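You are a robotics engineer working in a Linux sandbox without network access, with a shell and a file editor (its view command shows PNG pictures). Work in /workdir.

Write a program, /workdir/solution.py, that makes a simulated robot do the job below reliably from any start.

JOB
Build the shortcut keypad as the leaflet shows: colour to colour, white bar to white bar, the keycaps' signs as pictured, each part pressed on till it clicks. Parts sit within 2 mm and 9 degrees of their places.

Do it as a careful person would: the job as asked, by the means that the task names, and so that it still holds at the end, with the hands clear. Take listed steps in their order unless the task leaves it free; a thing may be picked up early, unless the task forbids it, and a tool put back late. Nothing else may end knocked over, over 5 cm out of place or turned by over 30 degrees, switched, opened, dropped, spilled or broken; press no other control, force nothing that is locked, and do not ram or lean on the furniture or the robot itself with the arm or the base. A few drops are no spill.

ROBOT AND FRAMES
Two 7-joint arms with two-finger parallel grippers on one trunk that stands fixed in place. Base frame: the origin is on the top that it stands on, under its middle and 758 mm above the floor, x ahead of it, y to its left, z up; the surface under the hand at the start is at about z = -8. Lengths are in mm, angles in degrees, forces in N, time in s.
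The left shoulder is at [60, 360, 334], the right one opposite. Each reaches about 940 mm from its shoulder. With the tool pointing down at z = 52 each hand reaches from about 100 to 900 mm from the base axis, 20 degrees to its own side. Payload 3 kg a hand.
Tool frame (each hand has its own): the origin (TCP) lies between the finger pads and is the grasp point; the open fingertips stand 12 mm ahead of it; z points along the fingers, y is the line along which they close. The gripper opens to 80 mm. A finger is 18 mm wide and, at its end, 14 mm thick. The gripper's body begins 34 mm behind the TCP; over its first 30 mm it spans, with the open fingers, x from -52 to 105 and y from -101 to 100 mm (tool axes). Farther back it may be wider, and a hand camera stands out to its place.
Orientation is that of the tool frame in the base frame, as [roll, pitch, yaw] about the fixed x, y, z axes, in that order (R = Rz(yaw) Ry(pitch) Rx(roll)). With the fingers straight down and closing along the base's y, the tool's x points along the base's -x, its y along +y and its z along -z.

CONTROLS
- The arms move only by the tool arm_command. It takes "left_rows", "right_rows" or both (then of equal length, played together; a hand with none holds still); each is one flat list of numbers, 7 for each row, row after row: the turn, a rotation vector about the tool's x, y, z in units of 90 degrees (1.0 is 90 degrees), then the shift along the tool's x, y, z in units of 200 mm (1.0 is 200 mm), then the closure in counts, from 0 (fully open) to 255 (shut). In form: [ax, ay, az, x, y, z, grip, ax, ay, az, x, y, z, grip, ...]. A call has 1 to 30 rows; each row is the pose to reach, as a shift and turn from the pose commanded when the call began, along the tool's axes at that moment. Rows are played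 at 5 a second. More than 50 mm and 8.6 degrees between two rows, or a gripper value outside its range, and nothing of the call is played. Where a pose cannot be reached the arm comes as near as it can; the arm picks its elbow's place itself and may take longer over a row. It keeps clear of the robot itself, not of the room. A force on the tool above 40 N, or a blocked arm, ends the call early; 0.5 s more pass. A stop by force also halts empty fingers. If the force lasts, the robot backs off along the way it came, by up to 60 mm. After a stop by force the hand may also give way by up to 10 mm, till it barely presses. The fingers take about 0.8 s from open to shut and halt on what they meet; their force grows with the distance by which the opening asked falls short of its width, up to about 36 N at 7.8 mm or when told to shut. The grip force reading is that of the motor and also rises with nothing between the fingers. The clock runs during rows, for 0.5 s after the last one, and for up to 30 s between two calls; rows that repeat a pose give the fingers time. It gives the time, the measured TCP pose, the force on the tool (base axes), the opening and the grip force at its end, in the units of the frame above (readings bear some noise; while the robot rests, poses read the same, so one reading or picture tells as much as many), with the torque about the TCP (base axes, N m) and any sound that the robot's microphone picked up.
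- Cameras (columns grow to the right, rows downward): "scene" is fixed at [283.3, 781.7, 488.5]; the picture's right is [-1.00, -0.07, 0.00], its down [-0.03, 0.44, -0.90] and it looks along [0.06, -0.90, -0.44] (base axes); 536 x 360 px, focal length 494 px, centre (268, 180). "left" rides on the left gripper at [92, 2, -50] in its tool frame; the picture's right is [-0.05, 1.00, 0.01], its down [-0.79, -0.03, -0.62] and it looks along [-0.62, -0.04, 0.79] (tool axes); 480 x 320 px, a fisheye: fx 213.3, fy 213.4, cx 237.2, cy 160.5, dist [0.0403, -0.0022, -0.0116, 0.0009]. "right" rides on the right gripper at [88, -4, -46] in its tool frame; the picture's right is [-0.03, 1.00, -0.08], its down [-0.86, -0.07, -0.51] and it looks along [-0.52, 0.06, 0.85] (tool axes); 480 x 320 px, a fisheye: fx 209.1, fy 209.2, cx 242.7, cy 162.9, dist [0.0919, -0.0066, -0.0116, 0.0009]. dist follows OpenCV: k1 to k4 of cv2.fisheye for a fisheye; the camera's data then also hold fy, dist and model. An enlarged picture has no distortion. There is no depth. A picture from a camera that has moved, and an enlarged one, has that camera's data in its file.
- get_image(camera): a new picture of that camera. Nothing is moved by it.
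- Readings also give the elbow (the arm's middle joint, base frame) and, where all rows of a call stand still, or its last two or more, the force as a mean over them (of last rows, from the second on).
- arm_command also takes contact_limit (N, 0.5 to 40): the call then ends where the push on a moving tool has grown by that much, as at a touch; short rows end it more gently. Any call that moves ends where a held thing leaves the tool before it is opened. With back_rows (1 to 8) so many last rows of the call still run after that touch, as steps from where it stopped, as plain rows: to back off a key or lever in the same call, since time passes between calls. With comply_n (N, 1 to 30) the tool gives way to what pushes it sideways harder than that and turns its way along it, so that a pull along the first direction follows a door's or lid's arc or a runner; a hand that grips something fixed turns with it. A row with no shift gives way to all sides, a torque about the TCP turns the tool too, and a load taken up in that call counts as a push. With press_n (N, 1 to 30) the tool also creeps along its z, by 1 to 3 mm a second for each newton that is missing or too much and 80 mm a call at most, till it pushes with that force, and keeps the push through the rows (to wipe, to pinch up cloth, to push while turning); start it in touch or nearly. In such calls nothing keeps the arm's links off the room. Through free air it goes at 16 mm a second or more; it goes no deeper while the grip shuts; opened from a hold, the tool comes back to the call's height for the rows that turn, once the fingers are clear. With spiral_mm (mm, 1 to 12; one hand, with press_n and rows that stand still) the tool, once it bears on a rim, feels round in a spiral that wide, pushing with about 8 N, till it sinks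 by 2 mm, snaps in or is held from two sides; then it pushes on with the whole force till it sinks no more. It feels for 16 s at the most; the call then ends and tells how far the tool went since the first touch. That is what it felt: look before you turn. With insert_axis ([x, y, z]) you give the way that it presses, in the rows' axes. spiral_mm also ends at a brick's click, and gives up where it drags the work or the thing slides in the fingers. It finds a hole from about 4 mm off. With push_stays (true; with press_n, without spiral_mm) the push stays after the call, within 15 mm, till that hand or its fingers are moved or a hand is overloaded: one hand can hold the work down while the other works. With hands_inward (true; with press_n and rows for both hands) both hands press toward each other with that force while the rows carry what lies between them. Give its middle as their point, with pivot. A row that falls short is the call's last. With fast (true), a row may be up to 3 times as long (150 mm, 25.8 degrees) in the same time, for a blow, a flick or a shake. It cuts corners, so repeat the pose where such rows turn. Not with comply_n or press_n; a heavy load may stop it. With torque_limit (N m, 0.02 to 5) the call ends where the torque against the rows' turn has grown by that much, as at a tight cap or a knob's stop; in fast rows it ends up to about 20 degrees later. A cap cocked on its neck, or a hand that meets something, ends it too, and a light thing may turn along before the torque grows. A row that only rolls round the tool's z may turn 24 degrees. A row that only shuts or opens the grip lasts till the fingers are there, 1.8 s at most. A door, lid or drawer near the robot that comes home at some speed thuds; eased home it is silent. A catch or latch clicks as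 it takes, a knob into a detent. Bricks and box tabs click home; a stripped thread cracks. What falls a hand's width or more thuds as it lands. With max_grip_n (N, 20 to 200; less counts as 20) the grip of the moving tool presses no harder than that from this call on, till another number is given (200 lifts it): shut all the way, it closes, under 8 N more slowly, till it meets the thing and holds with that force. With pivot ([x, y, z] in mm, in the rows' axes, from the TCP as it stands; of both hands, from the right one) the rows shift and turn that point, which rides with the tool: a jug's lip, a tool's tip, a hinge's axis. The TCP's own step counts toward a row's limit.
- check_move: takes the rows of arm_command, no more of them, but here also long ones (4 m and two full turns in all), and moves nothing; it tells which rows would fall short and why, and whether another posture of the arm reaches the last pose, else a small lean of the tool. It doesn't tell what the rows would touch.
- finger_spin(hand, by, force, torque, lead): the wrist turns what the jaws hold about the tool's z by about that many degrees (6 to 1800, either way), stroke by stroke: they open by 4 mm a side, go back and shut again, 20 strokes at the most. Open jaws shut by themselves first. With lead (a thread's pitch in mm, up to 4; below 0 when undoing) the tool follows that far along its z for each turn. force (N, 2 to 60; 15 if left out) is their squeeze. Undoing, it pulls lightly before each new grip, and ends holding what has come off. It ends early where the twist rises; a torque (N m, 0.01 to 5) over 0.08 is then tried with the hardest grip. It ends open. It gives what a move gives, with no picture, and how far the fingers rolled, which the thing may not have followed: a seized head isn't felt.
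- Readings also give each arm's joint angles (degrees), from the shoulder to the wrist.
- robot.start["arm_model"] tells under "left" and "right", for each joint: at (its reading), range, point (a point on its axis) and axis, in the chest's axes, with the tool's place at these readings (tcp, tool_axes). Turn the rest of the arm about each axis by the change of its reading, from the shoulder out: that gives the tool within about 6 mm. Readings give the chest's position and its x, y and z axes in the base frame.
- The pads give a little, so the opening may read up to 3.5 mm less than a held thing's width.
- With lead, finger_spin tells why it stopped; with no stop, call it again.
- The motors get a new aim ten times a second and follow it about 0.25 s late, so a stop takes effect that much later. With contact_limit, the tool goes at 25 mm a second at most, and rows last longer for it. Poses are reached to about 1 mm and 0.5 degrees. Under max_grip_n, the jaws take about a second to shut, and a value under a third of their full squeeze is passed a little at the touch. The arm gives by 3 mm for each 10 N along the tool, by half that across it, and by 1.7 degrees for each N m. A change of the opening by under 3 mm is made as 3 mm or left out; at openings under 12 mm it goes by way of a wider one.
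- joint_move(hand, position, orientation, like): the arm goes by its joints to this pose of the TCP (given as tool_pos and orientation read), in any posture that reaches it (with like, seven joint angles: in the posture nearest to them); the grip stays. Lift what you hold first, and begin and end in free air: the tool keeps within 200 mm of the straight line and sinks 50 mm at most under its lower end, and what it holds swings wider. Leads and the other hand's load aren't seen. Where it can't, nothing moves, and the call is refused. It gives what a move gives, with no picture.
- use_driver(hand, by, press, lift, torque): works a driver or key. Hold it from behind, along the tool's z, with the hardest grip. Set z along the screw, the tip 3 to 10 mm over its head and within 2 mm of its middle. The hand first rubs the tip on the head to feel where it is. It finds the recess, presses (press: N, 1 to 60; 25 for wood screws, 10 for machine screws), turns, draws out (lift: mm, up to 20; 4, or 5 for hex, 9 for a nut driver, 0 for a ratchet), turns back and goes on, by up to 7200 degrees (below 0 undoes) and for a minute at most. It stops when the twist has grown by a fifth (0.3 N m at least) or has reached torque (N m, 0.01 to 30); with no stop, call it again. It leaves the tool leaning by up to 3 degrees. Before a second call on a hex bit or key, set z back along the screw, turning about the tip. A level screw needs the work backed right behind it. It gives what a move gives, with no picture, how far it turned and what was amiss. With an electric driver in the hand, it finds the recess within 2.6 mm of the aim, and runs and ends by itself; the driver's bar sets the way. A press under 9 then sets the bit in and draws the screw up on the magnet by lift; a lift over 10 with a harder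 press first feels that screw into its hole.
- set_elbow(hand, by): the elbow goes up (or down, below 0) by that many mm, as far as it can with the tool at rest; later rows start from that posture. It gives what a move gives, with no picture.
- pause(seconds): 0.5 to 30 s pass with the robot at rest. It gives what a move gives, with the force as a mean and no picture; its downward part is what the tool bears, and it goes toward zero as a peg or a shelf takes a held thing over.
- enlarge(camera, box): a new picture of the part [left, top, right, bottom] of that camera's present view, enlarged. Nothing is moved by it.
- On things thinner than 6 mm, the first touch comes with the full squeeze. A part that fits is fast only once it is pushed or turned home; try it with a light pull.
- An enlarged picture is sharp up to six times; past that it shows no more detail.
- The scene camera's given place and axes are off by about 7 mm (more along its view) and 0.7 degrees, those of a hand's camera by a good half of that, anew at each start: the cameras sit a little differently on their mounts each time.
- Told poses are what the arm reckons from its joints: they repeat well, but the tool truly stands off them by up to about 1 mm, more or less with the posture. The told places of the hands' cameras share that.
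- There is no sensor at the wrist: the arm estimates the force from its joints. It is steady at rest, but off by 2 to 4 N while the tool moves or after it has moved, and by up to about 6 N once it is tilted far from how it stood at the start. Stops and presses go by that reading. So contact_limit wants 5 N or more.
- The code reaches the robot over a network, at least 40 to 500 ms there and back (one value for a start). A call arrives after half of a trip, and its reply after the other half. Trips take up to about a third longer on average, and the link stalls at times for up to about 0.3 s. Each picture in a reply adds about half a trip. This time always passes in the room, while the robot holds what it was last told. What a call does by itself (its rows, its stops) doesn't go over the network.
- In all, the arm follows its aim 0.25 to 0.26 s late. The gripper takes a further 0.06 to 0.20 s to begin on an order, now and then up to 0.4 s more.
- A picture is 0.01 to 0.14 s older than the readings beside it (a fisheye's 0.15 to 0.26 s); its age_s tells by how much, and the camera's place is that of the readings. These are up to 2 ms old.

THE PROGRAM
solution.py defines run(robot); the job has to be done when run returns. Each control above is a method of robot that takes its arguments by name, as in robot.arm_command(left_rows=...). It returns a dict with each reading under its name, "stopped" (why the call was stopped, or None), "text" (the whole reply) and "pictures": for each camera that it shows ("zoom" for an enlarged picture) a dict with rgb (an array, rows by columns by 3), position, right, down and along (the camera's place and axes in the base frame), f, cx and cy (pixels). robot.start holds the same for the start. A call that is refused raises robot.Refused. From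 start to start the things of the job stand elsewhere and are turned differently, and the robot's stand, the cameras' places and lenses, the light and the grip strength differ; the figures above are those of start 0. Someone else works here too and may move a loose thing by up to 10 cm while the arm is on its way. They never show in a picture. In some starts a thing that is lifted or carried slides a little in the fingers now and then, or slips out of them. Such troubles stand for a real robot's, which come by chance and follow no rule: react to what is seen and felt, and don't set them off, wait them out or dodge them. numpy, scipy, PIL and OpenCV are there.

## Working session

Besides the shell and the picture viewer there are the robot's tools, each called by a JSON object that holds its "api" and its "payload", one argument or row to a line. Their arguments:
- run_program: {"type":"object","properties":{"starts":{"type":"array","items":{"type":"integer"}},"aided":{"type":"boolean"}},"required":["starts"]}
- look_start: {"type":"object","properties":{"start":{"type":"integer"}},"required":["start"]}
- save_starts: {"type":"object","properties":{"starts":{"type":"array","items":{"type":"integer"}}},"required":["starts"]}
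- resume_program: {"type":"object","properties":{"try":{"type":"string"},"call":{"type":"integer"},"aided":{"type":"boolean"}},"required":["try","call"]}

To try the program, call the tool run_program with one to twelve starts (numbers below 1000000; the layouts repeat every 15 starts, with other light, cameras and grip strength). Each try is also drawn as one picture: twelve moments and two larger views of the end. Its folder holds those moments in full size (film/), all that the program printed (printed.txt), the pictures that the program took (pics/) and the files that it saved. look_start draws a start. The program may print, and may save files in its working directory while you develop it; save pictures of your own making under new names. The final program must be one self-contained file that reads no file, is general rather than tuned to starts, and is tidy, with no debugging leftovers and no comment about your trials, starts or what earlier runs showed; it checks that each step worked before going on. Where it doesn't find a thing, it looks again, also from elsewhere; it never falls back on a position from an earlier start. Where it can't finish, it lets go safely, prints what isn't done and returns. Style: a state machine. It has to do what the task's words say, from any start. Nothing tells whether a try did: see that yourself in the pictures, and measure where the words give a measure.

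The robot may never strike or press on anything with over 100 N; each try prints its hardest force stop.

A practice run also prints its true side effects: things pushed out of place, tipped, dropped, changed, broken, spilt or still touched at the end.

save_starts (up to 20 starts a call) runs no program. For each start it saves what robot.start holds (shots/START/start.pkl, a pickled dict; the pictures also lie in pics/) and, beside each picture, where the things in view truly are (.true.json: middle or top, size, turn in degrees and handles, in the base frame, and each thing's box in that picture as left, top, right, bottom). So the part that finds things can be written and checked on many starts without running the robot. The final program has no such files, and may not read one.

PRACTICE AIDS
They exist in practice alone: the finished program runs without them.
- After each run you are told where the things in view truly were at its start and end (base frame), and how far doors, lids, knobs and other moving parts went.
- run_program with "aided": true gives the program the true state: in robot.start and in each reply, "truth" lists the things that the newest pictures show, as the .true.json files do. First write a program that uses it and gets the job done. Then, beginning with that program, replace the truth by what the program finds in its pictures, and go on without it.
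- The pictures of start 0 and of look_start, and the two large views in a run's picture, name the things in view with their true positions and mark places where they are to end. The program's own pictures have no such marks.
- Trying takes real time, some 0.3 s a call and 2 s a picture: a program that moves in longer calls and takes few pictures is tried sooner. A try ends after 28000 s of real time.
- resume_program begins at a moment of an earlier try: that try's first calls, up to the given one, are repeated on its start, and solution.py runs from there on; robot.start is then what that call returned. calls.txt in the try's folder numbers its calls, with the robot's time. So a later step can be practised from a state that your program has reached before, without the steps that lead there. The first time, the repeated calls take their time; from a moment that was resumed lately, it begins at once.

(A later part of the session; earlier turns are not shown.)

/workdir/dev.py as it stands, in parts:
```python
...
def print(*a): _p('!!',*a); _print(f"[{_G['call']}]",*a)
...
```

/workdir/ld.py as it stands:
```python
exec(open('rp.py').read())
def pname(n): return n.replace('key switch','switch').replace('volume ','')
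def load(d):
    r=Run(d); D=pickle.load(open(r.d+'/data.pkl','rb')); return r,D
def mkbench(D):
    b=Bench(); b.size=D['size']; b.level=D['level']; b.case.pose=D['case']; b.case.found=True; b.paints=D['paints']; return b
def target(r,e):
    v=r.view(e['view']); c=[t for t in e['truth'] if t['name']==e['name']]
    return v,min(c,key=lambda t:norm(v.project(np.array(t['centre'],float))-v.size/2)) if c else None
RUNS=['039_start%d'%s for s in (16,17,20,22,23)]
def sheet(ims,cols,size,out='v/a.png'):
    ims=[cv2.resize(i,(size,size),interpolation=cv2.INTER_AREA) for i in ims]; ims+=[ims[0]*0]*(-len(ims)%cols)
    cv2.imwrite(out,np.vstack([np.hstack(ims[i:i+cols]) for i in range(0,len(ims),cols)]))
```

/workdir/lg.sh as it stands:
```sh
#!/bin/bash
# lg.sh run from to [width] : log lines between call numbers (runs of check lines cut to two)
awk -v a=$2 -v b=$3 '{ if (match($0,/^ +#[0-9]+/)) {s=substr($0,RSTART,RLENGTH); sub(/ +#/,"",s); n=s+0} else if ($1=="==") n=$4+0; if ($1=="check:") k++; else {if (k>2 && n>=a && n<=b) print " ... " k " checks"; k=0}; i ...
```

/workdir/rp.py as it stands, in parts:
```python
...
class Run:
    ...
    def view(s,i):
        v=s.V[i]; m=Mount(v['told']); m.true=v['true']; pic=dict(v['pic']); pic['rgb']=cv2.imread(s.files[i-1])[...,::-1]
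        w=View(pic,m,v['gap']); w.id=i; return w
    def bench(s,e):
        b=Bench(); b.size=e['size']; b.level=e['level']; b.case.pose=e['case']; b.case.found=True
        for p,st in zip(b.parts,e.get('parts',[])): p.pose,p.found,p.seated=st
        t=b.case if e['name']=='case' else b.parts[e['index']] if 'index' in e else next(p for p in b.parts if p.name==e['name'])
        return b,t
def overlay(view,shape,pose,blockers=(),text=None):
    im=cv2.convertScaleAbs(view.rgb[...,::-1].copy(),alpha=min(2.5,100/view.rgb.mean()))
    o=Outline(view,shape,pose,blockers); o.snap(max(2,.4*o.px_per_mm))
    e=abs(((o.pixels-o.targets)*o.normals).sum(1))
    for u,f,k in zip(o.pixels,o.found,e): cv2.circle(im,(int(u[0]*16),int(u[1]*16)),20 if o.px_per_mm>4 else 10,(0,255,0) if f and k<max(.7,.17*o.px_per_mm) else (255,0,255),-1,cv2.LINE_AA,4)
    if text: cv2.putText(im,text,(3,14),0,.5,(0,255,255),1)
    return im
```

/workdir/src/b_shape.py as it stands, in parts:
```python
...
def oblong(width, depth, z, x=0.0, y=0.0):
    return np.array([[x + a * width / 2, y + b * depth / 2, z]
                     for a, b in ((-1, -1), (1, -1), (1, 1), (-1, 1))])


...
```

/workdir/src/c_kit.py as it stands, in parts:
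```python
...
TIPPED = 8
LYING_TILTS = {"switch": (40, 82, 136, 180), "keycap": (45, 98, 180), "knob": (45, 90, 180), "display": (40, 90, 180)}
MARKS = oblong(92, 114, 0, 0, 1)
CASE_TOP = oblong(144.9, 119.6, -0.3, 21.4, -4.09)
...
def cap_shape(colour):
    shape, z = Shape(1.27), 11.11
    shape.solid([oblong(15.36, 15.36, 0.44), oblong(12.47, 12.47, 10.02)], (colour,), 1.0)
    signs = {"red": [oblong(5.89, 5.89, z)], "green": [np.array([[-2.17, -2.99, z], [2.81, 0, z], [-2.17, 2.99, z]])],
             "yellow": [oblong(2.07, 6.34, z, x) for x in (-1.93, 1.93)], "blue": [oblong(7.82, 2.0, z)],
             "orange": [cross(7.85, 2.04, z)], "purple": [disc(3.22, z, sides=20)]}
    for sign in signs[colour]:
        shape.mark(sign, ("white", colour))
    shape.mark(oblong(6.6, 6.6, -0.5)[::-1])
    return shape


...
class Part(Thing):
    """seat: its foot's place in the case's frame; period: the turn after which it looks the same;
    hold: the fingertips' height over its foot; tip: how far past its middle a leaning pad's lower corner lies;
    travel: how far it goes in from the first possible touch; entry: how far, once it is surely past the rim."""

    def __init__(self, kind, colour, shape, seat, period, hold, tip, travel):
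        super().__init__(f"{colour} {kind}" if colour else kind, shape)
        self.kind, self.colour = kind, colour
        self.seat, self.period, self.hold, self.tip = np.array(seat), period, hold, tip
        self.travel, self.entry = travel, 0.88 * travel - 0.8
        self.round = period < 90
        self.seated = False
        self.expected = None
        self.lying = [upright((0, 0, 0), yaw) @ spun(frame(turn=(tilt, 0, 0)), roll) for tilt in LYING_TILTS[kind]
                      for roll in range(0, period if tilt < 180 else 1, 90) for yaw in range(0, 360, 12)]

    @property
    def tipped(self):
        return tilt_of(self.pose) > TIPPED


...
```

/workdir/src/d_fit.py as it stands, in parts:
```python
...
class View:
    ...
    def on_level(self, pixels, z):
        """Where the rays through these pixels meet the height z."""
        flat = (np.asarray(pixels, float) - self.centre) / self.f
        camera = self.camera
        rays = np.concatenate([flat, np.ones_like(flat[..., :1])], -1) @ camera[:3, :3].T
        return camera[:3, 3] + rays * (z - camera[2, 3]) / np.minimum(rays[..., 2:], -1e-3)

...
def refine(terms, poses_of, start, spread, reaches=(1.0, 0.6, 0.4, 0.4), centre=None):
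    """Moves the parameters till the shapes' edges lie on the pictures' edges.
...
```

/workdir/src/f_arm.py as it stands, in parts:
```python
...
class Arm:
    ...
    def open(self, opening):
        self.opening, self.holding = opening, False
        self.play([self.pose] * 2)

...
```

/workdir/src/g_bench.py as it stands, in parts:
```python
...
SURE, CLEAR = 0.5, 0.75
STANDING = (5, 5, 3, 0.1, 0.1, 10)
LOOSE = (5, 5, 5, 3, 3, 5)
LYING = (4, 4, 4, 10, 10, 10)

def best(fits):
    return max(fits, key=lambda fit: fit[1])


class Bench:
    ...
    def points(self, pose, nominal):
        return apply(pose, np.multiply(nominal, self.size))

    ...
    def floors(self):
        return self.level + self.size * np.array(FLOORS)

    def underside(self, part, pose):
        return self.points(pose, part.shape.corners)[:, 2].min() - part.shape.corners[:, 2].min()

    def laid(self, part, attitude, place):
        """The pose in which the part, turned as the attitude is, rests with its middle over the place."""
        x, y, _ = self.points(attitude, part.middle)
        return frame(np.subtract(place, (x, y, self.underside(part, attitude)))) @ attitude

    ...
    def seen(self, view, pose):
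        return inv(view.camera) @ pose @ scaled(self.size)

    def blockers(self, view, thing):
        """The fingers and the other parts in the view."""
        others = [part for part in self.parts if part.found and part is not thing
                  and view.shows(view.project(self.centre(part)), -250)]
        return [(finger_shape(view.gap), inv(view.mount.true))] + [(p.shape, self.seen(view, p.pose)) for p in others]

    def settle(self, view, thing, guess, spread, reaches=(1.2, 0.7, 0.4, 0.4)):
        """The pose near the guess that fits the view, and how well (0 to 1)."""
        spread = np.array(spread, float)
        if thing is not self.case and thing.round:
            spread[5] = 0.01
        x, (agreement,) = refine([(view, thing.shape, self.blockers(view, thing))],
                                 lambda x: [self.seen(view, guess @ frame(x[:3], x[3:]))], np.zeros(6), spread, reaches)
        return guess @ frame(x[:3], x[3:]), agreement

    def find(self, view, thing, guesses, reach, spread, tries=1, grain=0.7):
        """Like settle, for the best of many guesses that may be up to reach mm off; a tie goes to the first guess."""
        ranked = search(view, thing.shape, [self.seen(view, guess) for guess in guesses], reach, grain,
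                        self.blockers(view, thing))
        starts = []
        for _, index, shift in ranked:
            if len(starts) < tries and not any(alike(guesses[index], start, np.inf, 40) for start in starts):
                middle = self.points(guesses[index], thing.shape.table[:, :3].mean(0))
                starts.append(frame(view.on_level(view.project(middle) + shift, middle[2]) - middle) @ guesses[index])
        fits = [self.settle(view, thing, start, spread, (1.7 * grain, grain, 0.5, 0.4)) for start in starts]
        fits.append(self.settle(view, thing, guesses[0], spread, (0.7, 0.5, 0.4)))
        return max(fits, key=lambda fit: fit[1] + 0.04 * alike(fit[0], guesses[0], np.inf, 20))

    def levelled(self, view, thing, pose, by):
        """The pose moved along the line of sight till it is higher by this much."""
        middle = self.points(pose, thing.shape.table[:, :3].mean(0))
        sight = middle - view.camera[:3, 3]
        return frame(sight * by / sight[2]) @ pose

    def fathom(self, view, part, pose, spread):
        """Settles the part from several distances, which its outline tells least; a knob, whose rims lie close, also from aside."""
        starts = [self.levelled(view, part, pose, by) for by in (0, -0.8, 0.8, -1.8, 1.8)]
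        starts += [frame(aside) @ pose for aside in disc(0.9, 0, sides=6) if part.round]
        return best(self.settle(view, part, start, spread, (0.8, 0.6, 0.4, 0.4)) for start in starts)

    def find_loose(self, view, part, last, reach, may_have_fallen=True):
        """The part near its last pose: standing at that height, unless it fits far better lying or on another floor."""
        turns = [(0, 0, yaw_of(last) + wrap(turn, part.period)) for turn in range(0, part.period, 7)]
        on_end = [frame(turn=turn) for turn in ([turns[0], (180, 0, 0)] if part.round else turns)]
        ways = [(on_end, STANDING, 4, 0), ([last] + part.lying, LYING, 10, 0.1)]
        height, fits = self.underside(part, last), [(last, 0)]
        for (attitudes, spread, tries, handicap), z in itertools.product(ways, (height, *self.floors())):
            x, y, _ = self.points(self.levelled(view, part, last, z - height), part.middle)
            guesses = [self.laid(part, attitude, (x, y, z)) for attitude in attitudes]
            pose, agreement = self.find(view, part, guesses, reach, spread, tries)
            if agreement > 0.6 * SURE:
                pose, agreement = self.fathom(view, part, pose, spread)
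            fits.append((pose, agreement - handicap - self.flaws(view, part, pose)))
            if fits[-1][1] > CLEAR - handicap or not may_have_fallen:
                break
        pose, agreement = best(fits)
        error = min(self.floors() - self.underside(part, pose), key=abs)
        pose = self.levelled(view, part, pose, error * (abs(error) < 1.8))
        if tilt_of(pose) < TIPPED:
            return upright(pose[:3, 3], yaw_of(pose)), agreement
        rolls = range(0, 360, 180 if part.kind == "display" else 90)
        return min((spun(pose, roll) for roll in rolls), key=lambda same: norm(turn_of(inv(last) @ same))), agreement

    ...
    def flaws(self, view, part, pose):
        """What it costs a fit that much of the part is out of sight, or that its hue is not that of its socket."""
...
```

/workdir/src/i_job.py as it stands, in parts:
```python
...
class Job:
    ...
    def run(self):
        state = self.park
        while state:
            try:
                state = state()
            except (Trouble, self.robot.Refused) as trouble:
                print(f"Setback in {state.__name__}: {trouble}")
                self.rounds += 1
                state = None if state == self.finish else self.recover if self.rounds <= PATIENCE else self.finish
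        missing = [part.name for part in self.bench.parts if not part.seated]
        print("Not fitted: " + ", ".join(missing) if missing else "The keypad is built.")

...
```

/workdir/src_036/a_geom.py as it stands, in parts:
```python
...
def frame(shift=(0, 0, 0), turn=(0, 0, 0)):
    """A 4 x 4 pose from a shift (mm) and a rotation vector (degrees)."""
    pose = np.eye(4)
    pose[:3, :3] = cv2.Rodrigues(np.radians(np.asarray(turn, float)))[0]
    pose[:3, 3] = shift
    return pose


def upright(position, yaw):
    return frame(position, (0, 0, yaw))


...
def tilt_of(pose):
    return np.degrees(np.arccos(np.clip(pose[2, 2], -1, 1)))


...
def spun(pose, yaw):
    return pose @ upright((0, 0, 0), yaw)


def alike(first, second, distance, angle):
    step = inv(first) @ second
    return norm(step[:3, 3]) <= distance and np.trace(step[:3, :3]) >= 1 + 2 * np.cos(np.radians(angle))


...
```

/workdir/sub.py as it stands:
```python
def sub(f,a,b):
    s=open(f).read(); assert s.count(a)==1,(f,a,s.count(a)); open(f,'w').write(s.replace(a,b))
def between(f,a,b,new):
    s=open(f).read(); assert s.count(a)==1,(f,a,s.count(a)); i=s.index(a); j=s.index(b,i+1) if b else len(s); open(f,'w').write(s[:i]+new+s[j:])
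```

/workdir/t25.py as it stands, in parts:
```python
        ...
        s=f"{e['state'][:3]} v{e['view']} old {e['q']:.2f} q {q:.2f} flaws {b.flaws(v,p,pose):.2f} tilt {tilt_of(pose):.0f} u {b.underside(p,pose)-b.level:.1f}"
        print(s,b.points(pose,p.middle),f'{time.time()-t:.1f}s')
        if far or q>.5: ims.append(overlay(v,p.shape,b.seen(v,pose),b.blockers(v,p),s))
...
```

View /workdir/v/a.png

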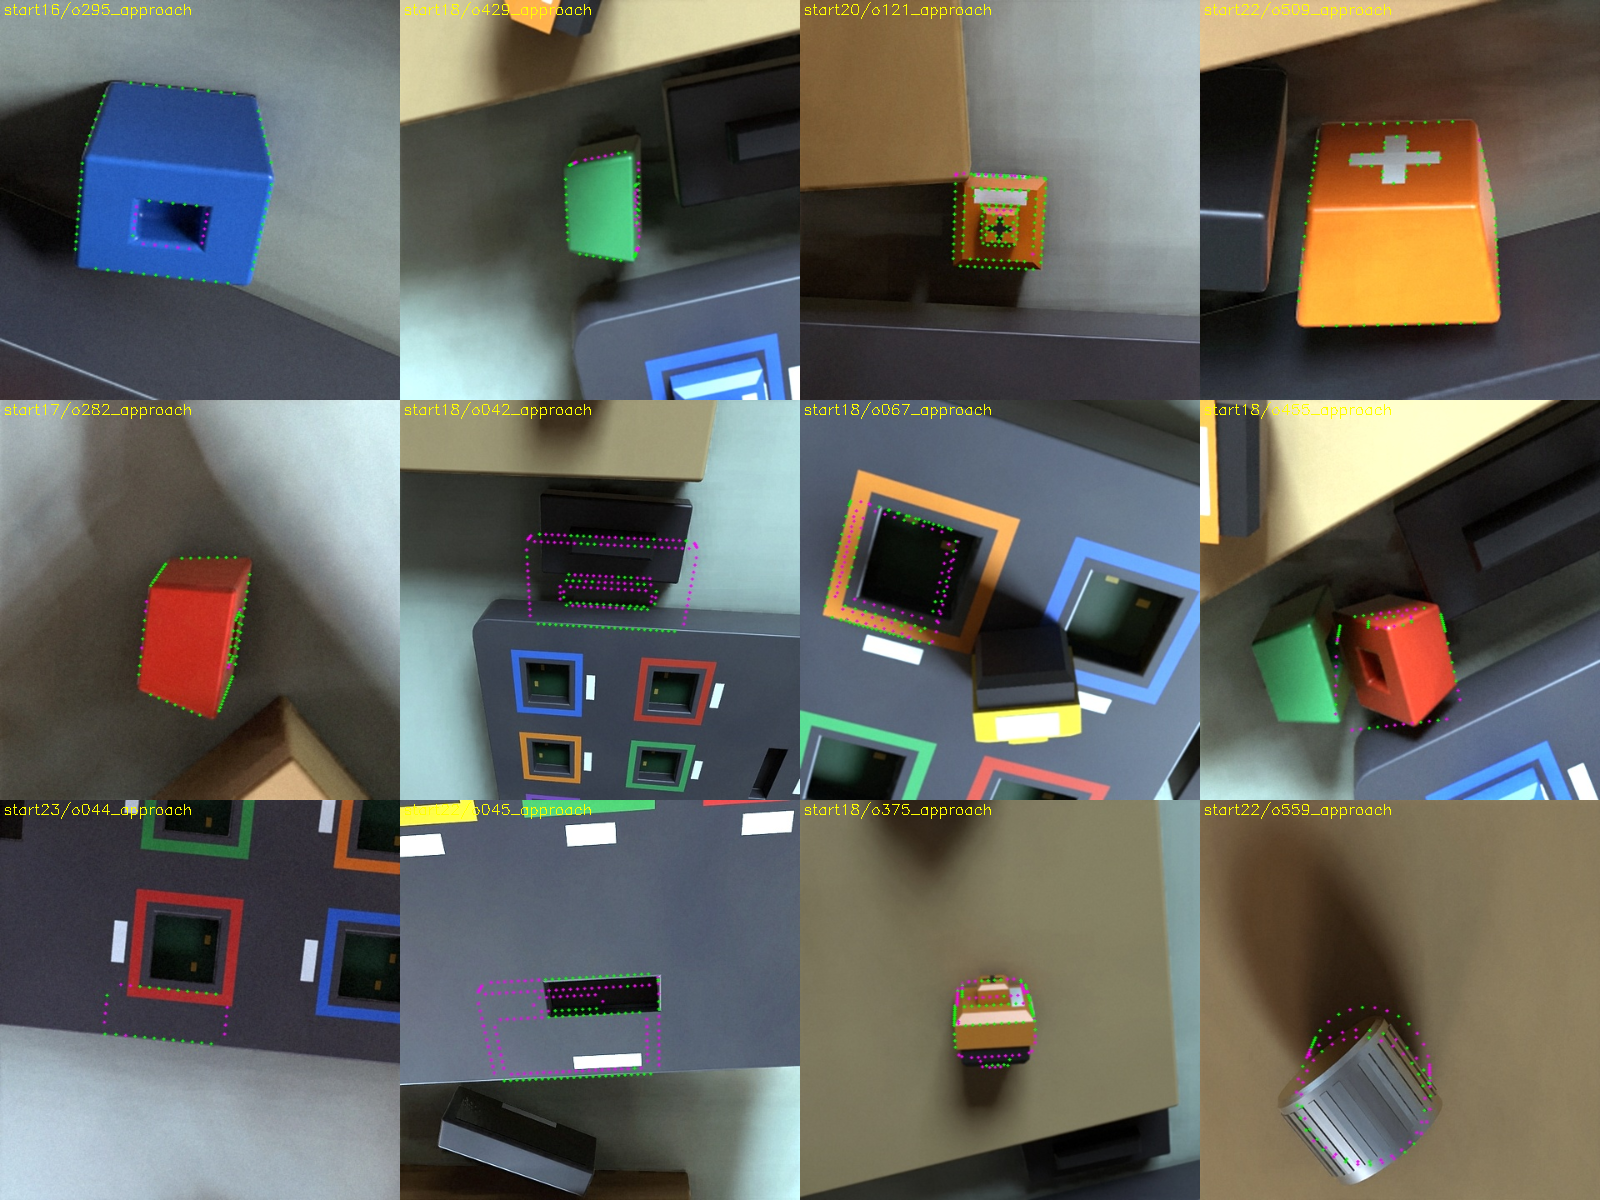

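```bash
cd /workdir && for a in "040_start16 1530 1560" "040_start18 1128 1160" "040_start20 505 530" "040_start22 1172 1196" "040_start17 1085 1140"; do set -- $a; echo "-- $1 $(grep -m1 TOUCH runs/$1/log.txt)"; ./lg.sh $1 $2 $3 | grep -e PLAN -e contact_limit -e TRUTH -e ' 2r' | sed -e 's/rest.*grasp/grasp/' -e "s/\['stopped.*/STOP/" -e "s/{'contact_limit': 8}//" | uniq | tail -7 | cut -c1-110; done
```

```text
-- 040_start16    TOUCH 0.77 10.3
 TRUTH tilt 33 err [ -8.8 41.4 -72.4]
 TRUTH tilt 33 err [-10. 42. -72.5]
 #1545 10r  [324.3, -240.1, 20.3] Fz 2.3 gap 21.5 STOP
 PLAN cost 23.4 right yaw None grasp -2/11 twist 67 radius 290 hand 90 fingers [21.27 1. ]
 TRUTH tilt 33 err [ -8.8 41.3 -72.5]
 TRUTH tilt 33 err [ -9.4 42.1 -72.5]
 #1559 10r  [324.9, -239.6, 20.6] Fz 2.6 gap 21.6 STOP
-- 040_start18    TOUCH 1.43 12.7
 TRUTH tilt 98 err [ 0. 2.7 -6.4]
 TRUTH tilt 98 err [ 0.3 2.7 -2.4]
 #1140 10r  [326.0, -262.2, 19.0] Fz 6.9 gap 21.2 STOP
 PLAN cost 16.9 right yaw None grasp 5/1 twist 25 radius 283 hand 76 fingers [22.15 4.73]
 TRUTH tilt 98 err [ 0.7 0.9 -3.6]
 TRUTH tilt 98 err [ 0.2 1.3 -1.1]
 #1158 10r  [326.8, -264.9, 19.7] Fz 1.9 gap 21.2 STOP
-- 040_start20    TOUCH -0.24 18.2
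 TRUTH tilt 0 err [-0.1 0.3 0.2]
 #517 10r  [231.1, 89.2, 32.6] Fz 0.8 gap 20.0 STOP
 PLAN cost 35.4 right yaw None grasp -0/12 twist -40 radius 481 hand 99 fingers [19.4 -1.53]
 TRUTH tilt 0 err [-0.1 0.3 0.2]
 TRUTH tilt 0 err [0. 0.5 0.2]
 #527 10r  [231.7, 89.4, 32.7] Fz 0.0 gap 20.0 STOP
 PLAN cost 39.6 right yaw None grasp -0/12 twist -41 radius 481 hand 99 fingers [19.4 -1.54]
-- 040_start22    TOUCH 0.58 18.1
 TRUTH tilt 98 err [ 0.7 -0.3 -0.6]
 TRUTH tilt 98 err [ 0.9 1.2 -0.7]
 #1183 10r  [226.8, 25.7, 29.8] Fz 2.8 gap 21.2 STOP
 PLAN cost 43.8 left yaw None grasp 0/81 twist -164 radius 373 hand 99 fingers [21.2 -1.71]
 TRUTH tilt 98 err [ 0.2 0.5 -0.2]
 TRUTH tilt 98 err [ 0.8 1. -0.7]
 #1195 10r  [226.6, 26.3, 29.8] Fz 10.1 gap 21.2 STOP
-- 040_start17    TOUCH 0.05 11.69
 PLAN cost 13.0 left yaw None grasp 7/1 twist -52 radius 451 hand 36 fingers [22.16 8.55]
 TRUTH tilt 98 err [-0.3 -0.4 -0.7]
 TRUTH tilt 98 err [-1.3 -0.8 -0.7]
 #1137 10r  [376.0, 37.0, 7.9] Fz 0.8 gap 22.4 
 #1138 2r [376.1, 36.8, 8.1] Fz 3.6 gap 10.4 
 #1139 2r [375.8, 36.8, 7.8] Fz 0.4 gap 22.4 
 PLAN cost 13.9 left yaw None grasp 14/2 twist -54 radius 452 hand 22 fingers [21.97 6.72]
```

```bash
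cd /workdir && grep -H "Setback" runs/0[2-4]*/printed.txt | grep -E "left the|not seen in the fingers|slid too far|stay in line" | sed -e 's/runs\///' -e 's/\/printed.txt//' -e 's/; the commanded.*//' -e 's/Setback in //' | cut -c1-130 | tail -32; echo; for r in 031 036 038 040; do echo $r carries $(cat runs/${r}_*/log.txt | grep -c "== grip"); done; ./lg.sh 040_start22 494 512 | grep -v TRUTH | cut -c1-150
```

```text
023_start19:[247] carry: the orange switch has slid too far
023_start20:[437] grip: stopped in row 4 (right hand): the held thing left the tool
031_start53:[525] carry: the blue keycap is not seen in the fingers
031_start53:[551] align: the blue keycap is not seen in the fingers
031_start53:[576] align: the blue keycap is not seen in the fingers
031_start53:[601] align: the blue keycap is not seen in the fingers
031_start53:[627] align: the blue keycap is not seen in the fingers
031_start54:[113] align: the display does not stay in line
031_start55:[280] carry: stopped in row 6 (left hand): the held thing left the tool
036_start61:[644] carry: stopped in row 22 (right hand): the held thing left the tool
040_start16:[210] align: the yellow switch does not stay in line
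040_start17:[265] align: the yellow switch does not stay in line
040_start22:[286] carry: the red switch has slid too far
040_start22:[509] align: stopped in row 3 (left hand): the held thing left the tool

031 carries 111
036 carries 90
038 carries 102
040 carries 183
 #495 11r [196.4, -85.8, 106.3] Fz 1.4 gap 32.8 [ 21 18 48 143 -29 28 -53]
 #496 joint_move [ 71 11 2 144 -1 24 -72] [104.1, 224.2, 628.0] 
 find_loose v131 yellow keycap q=0.99 [238.38 -58.11 21.66][ 0. 0. -19.3] d [0.06 0.09 0. ][ 0. 0. -0.1] hue 0.00 tilt 0 under 3.6
 #499 6r [238.4, -58.1, 54.8] Fz -0.7 gap 32.8 [ 66 19 1 145 -2 16 -78]
 find_loose v132 yellow keycap q=0.98 [237.98 -58.29 21.66][ 0. 0. -19.3] d [-0.32 -0.3 -0. ][ 0. 0. -0.] hue 0.02 tilt 0 under 3.6
== grip call 500 t=803 real=1152 left yellow keycap
 CENTRE 0.6 [237.98 -58.29 34.85] calls 0 first [0.42 0.19] left [0.42 0.19]
 #502 10r {'contact_limit': 8} [238.2, -58.0, 35.2] Fz 1.3 gap 32.8 
 #503 2r [238.2, -57.9, 35.2] Fz 1.4 gap 22.2 
 #504 4r [238.1, -58.1, 63.0] Fz 0.3 gap 22.2 
== carry call 504 t=809 real=1156 left yellow keycap
 #506 8r [229.7, 91.2, 56.7] Fz -1.8 gap 21.5 [ 64 6 -5 169 4 5 -55]
 find v133 case q=0.97 [258.09 99.38 18.27][ -0. -0. -163.] d [-0.27 0.02 0.18][ 0. -0. 0.] 
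 find_held v134 yellow keycap q=0.93 [229.86 91.57 43.53][ 0.2 -0.3 10.5] d [0.31 1.28 0.17][ 0.2 -0.2 -6.3] hue 0.01 tilt 0 under 25.4
== align call 508 t=811 real=1161 left yellow keycap
 #509 4r [228.2, 89.5, 49.9] Fz 0.7 gap 18.8 ['stopped in row 3 (left hand): the held thing left the tool; the commanded pose is now the measured one'
!! Setback in align: stopped in row 3 (left hand): the held thing left the tool; the commanded pose is now the measured one
== recover call 509 t=813 real=1163 left yellow keycap
 #510 3r [228.4, 89.9, 62.7] Fz 0.7 gap 18.8 
== survey call 510 t=814 real=1164 left yellow keycap
```

```bash
cd /workdir && cat > t30.py <<'E'
exec(open('ld.py').read())
cases=[('040_start18',375),('040_start22',559),('040_start18',42),('040_start18',455),('040_start18',429)]
for d,n in cases:
    r=Run(d); e=next(e for e in r.log if e['view']==n); b,p=r.bench(e); v=r.view(n); last=e['guess']; h=b.underside(p,last)
    print(d,n,p.name,'last under',round(h-b.level,1),'tilt',round(tilt_of(last)))
    for grain in (0.7,1.0,1.4):
        s=''
        for z in b.floors()[[0,2]]:
            x,y,_=b.points(b.levelled(v,p,last,z-h),p.middle); t=time.time()
            for reach in (18,25):
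                pose,q=b.find(v,p,[b.laid(p,a,(x,y,z)) for a in p.lying],reach,LYING,10,grain); pose,q=b.fathom(v,p,pose,LYING)
                s+=f' | q {q:.2f} t {tilt_of(pose):3.0f} u {b.underside(p,pose)-b.level:5.1f}'
        print('  ',grain,s,f'{time.time()-t:.1f}s')
E
python t30.py
```

```text
040_start18 375 orange switch last under 15.8 tilt 90
   0.7  | q 0.57 t  83 u   5.2 | q 0.57 t  83 u   5.2 | q 0.36 t  83 u -22.7 | q 0.36 t  83 u -22.7 1.2s
   1.0  | q 0.44 t 138 u  -0.9 | q 0.44 t 138 u  -0.9 | q 0.45 t  89 u -30.1 | q 0.45 t  89 u -30.1 1.2s
   1.4  | q 0.50 t 137 u   5.1 | q 0.50 t 137 u   5.1 | q 0.36 t  83 u -23.0 | q 0.36 t  83 u -23.0 1.2s
040_start22 559 knob last under -24.7 tilt 0
   0.7  | q 0.52 t  92 u   3.2 | q 0.52 t  92 u   3.2 | q 0.50 t  95 u -21.0 | q 0.50 t  95 u -21.0 0.5s
   1.0  | q 0.51 t  39 u  -0.6 | q 0.51 t  39 u  -0.6 | q 0.56 t  44 u -24.6 | q 0.56 t  44 u -24.6 0.5s
   1.4  | q 0.70 t  92 u  -4.1 | q 0.70 t  92 u  -4.1 | q 0.58 t  97 u -18.6 | q 0.58 t  97 u -18.6 0.5s
040_start18 42 display last under 5.8 tilt 89
   0.7  | q 0.43 t  89 u  -0.9 | q 0.43 t  89 u  -0.9 | q 0.42 t  88 u -21.2 | q 0.37 t  92 u -18.1 0.9s
   1.0  | q 0.45 t  92 u   4.7 | q 0.41 t 178 u  -2.2 | q 0.33 t 170 u -27.1 | q 0.37 t  39 u -20.4 0.8s
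   1.4  | q 0.43 t 177 u  -0.5 | q 0.43 t 177 u  -0.5 | q 0.40 t  24 u -20.0 | q 0.40 t  24 u -20.0 0.9s
040_start18 455 red keycap last under -23.1 tilt 101
   0.7  | q 0.61 t  95 u   4.9 | q 0.61 t  95 u   4.9 | q 0.52 t  52 u -20.8 | q 0.52 t  52 u -20.8 0.4s
   1.0  | q 0.60 t  95 u   4.9 | q 0.60 t  95 u   4.9 | q 0.42 t  59 u -19.3 | q 0.42 t  59 u -19.3 0.4s
   1.4  | q 0.60 t  95 u   4.8 | q 0.60 t  95 u   4.8 | q 0.40 t  57 u -21.2 | q 0.40 t  57 u -21.2 0.5s
040_start18 429 green keycap last under -23.8 tilt 98
   0.7  | q 0.56 t  98 u   5.6 | q 0.56 t  98 u   5.6 | q 0.70 t  96 u -22.4 | q 0.70 t  96 u -22.4 0.7s
   1.0  | q 0.51 t 114 u  -7.4 | q 0.51 t 114 u  -7.1 | q 0.70 t  96 u -22.4 | q 0.70 t  96 u -22.4 0.7s
   1.4  | q 0.51 t 114 u  -7.9 | q 0.51 t 114 u  -7.9 | q 0.70 t  89 u -22.7 | q 0.70 t  89 u -22.7 0.7s
```

```bash
cd /workdir && cat > e.py <<'E'
from sub import *
f='src/g_bench.py'
between(f,'''        spread = np.array(spread, float)
        if thing is not self.case and thing.round:''','''    def find(self''','''        pivot, idle = guess[:3, 3], guess[:3, 2] * (thing is not self.case and thing.round)

        def moved(x):
            return frame(pivot + x[:3], x[3:] - idle * (idle @ x[3:])) @ frame(-pivot) @ guess

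        x, (agreement,) = refine([(view, thing.shape, self.blockers(view, thing))],
                                 lambda x: [self.seen(view, moved(x))], np.zeros(6), spread, reaches)
        return moved(x), agreement

''')
sub(f,'''not any(alike(guesses[index], start, np.inf, 40) for start in starts):''','''not any(alike(guesses[index], start, np.inf, 40)
                                               and abs(tilt_of(guesses[index]) - tilt_of(start)) < 5 for start in starts):''')
between(f,'''        ways = [(on_end''','''        if tilt_of(pose) < TIPPED:''','''        ways = [(on_end, RESTING, 4, 0), (part.lying, RESTING, 12, 0.05), ([last] + part.leaning, LEANING, 6, 0.15)]
        height, fits = self.underside(part, last), [(last, 0)]
        heights = [height] + [z for z in self.floors() if abs(z - height) > 1]
        for (attitudes, spread, tries, handicap), z in itertools.product(ways, heights):
            x, y, _ = self.points(self.levelled(view, part, last, z - height), part.middle)
            guesses = [self.laid(part, attitude, (x, y, z)) for attitude in attitudes]
            pose, agreement = self.find(view, part, guesses, reach, spread, tries)
            if agreement > 0.6 * SURE:
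                pose, agreement = self.fathom(view, part, pose, spread)
            fits.append((pose, agreement - handicap - self.flaws(view, part, pose)))
            if fits[-1][1] > CLEAR or not may_have_fallen:
                break
        pose, agreement = best(fits)
        error = min(self.floors() - self.underside(part, pose), key=abs)
        on_desk = self.underside(part, pose) < self.floors().min() + 6
        pose = self.levelled(view, part, pose, error * (abs(error) < 1.8 or on_desk))
''')
sub(f,'''STANDING = (5''','''RESTING = (5''')
sub(f,'''LYING = (4''','''LEANING = (4''')
f='src/c_kit.py'
sub(f,'''LYING_TILTS = {"switch": (40, 82, 136, 180), "keycap": (45, 98, 180), "knob": (45, 90, 180), "display": (40, 90, 180)}
''','''LYING_TILTS = {"display": (39, 90, 180), "switch": (77, 90, 136), "keycap": (98.5, 180), "knob": (90,)}
LEANING_TILTS = (20, 42, 64, 115, 160)
''')
between(f,'''        self.lying = [''','''    @property
    def tipped''','''        self.lying, self.leaning = self.attitudes(LYING_TILTS[kind]), self.attitudes(LEANING_TILTS)

    def attitudes(self, tilts):
        """The ways in which the part can be turned at these tilts."""
        return [upright((0, 0, 0), yaw) @ spun(frame(turn=(tilt, 0, 0)), roll) for tilt in tilts
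                for roll in range(0, self.period if tilt < 180 else 1, 90) for yaw in range(0, 360, 12)]

''')
sub(f,"oblong(6.6, 6.6, -0.5)","oblong(7.1, 7.1, -0.5)")
E
python e.py; grep -n "STANDING\|LYING\b" src/*; cat > t30.py <<'E'
exec(open('ld.py').read())
cases=[('040_start18',375),('040_start22',559),('040_start18',42),('040_start18',455),('040_start18',429),('040_start16',295)]
for d,n in cases:
    r=Run(d); e=next(e for e in r.log if e['view']==n); b,p=r.bench(e); v=r.view(n); last=e['guess']; t=time.time()
    pose,q=b.find_loose(v,p,last,18)
    print(d,n,p.name,f' | q {q:.2f} t {tilt_of(pose):3.0f} u {b.underside(p,pose)-b.level:5.1f} {time.time()-t:.1f}s')
E
python t30.py; OMP_NUM_THREADS=1 python t27.py far | head -12;  OMP_NUM_THREADS=1 python t27.py near | head -16
```

```text
040_start18 375 orange switch  | q 0.86 t  90 u   3.6 1.2s
040_start22 559 knob  | q 0.49 t  90 u  -0.3 2.5s
040_start18 42 display  | q 0.39 t  63 u -20.4 6.0s
040_start18 455 red keycap  | q 0.47 t  98 u   6.6 2.5s
040_start18 429 green keycap  | q 0.70 t  98 u -20.4 4.8s
040_start16 295 blue keycap  | q 0.94 t 180 u -20.2 0.6s
41 bad 8 median q 0.807137208189947
True 17 v108 90/0 q0.06 f0.35 blue switch err [-20.74  -4.8   12.25] 4.9s
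True 17 v114 44/0 q0.20 f0.03 orange keycap err [-12.94  -7.31  -8.1 ] 1.5s
True 22 v118 86/90 q0.50 f0.00 knob err [ 10.01  -0.67 -23.07] 2.0s
True 16 v121 171/63 q0.55 f0.00 display err [20.29 -4.59 -3.81] 4.0s
True 23 v135 90/90 q0.71 f0.00 display err [ 0.   -0.14 -4.29] 3.9s
True 17 v105 98/98 q0.82 f0.03 yellow keycap err [20.47 -3.74 -0.88] 0.4s
True 20 v112 98/107 q0.83 f0.02 purple keycap err [ 0.68  0.19 -0.51] 1.1s
True 23 v110 98/109 q0.85 f0.00 yellow keycap err [ 1.03 -0.98 -0.92] 1.5s
False 17 v123 180/180 q0.58 f0.00 display err [ 0.2  -0.48 -1.24] 4.9s
False 20 v116 87/90 q0.61 f0.00 knob err [-1.82 -0.62 -0.15] 2.5s
False 23 v128 98/99 q0.71 f0.00 purple keycap err [ 0.09 -0.84 -0.06] 1.8s
87 bad 14 median q 0.8384614196287185
True 17 v109 90/0 q0.00 f0.47 blue switch err [ 0.3  -1.21 -0.76] 4.5s
True 17 v106 98/112 q0.32 f0.06 yellow keycap err [-23.46   2.89  30.02] 2.0s
True 17 v107 98/39 q0.34 f0.05 yellow keycap err [21.24  2.5  20.68] 2.1s
True 17 v110 90/136 q0.36 f0.08 blue switch err [33.86  9.52 30.66] 5.1s
True 20 v118 87/64 q0.49 f0.00 knob err [-1.19  0.99  2.23] 2.6s
True 22 v120 86/90 q0.50 f0.00 knob err [ 1.73 17.07  4.71] 2.1s
True 22 v102 90/90 q0.51 f0.03 blue switch err [ 2.06 -1.51 -0.05] 4.1s
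True 16 v123 171/0 q0.56 f0.00 display err [ 1.87  0.3  -6.78] 3.8s
True 20 v117 87/90 q0.57 f0.00 knob err [-20.52  -5.2   30.72] 2.7s
True 20 v97 90/77 q0.61 f0.04 yellow switch err [-3.93 -1.57  0.92] 4.0s
True 23 v136 90/39 q0.69 f0.00 display err [-0.5   3.48 -0.93] 3.8s
True 16 v122 171/39 q0.80 f0.00 display err [-6.47 -4.4   3.12] 0.9s
True 17 v125 180/180 q0.82 f0.00 display err [ 1.56 -1.87 -1.21] 1.0s
True 23 v137 90/90 q0.95 f0.00 display err [ 3.04 -0.83 -0.5 ] 1.0s
False 22 v119 86/90 q0.64 f0.00 knob err [-0.09 -0.29  0.52] 1.9s
```

```bash
cd /workdir && cat > t31.py <<'E'
exec(open('ld.py').read())
ims=[]
def bestat(b,v,p,c,tilt):
    A=p.attitudes((tilt,)); gs=[frame(c-b.points(a,p.middle))@a for a in A]
    pose,q=b.find(v,p,gs,6,(5,5,.5,1,1,10),12); return b.fathom(v,p,pose,(5,5,.5,1,1,10))
for d,n in (('039_start22',118),('039_start22',119),('039_start16',122),('039_start17',125),('039_start17',123),('039_start23',136)):
    r,D=load(d); e=next(e for e in D['data'] if e['view']==n); v,t=target(r,e); b=mkbench(D); p=next(p for p in b.parts if p.name==pname(t['name']))
    pose,q=bestat(b,v,p,np.array(t['centre']),t['tilt']); ims.append(overlay(v,p.shape,b.seen(v,pose),(),f'{q:.2f} {tilt_of(pose):.0f}'))
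for d,n,tilt,c in (('040_start22',559,88,None),('040_start18',42,180,(292,-273,0))):
    r=Run(d); e=next(e for e in r.log if e['view']==n); b,p=r.bench(e); v=r.view(n)
    if c is None: c=v.on_level(v.size*(.4,.73),b.level+14)
    pose,q=bestat(b,v,p,np.array(c),tilt); ims.append(overlay(v,p.shape,b.seen(v,pose),(),f'{q:.2f} {tilt_of(pose):.0f}'))
sheet(ims,4,450)
E
python t31.py
```

```text
(no output)
```

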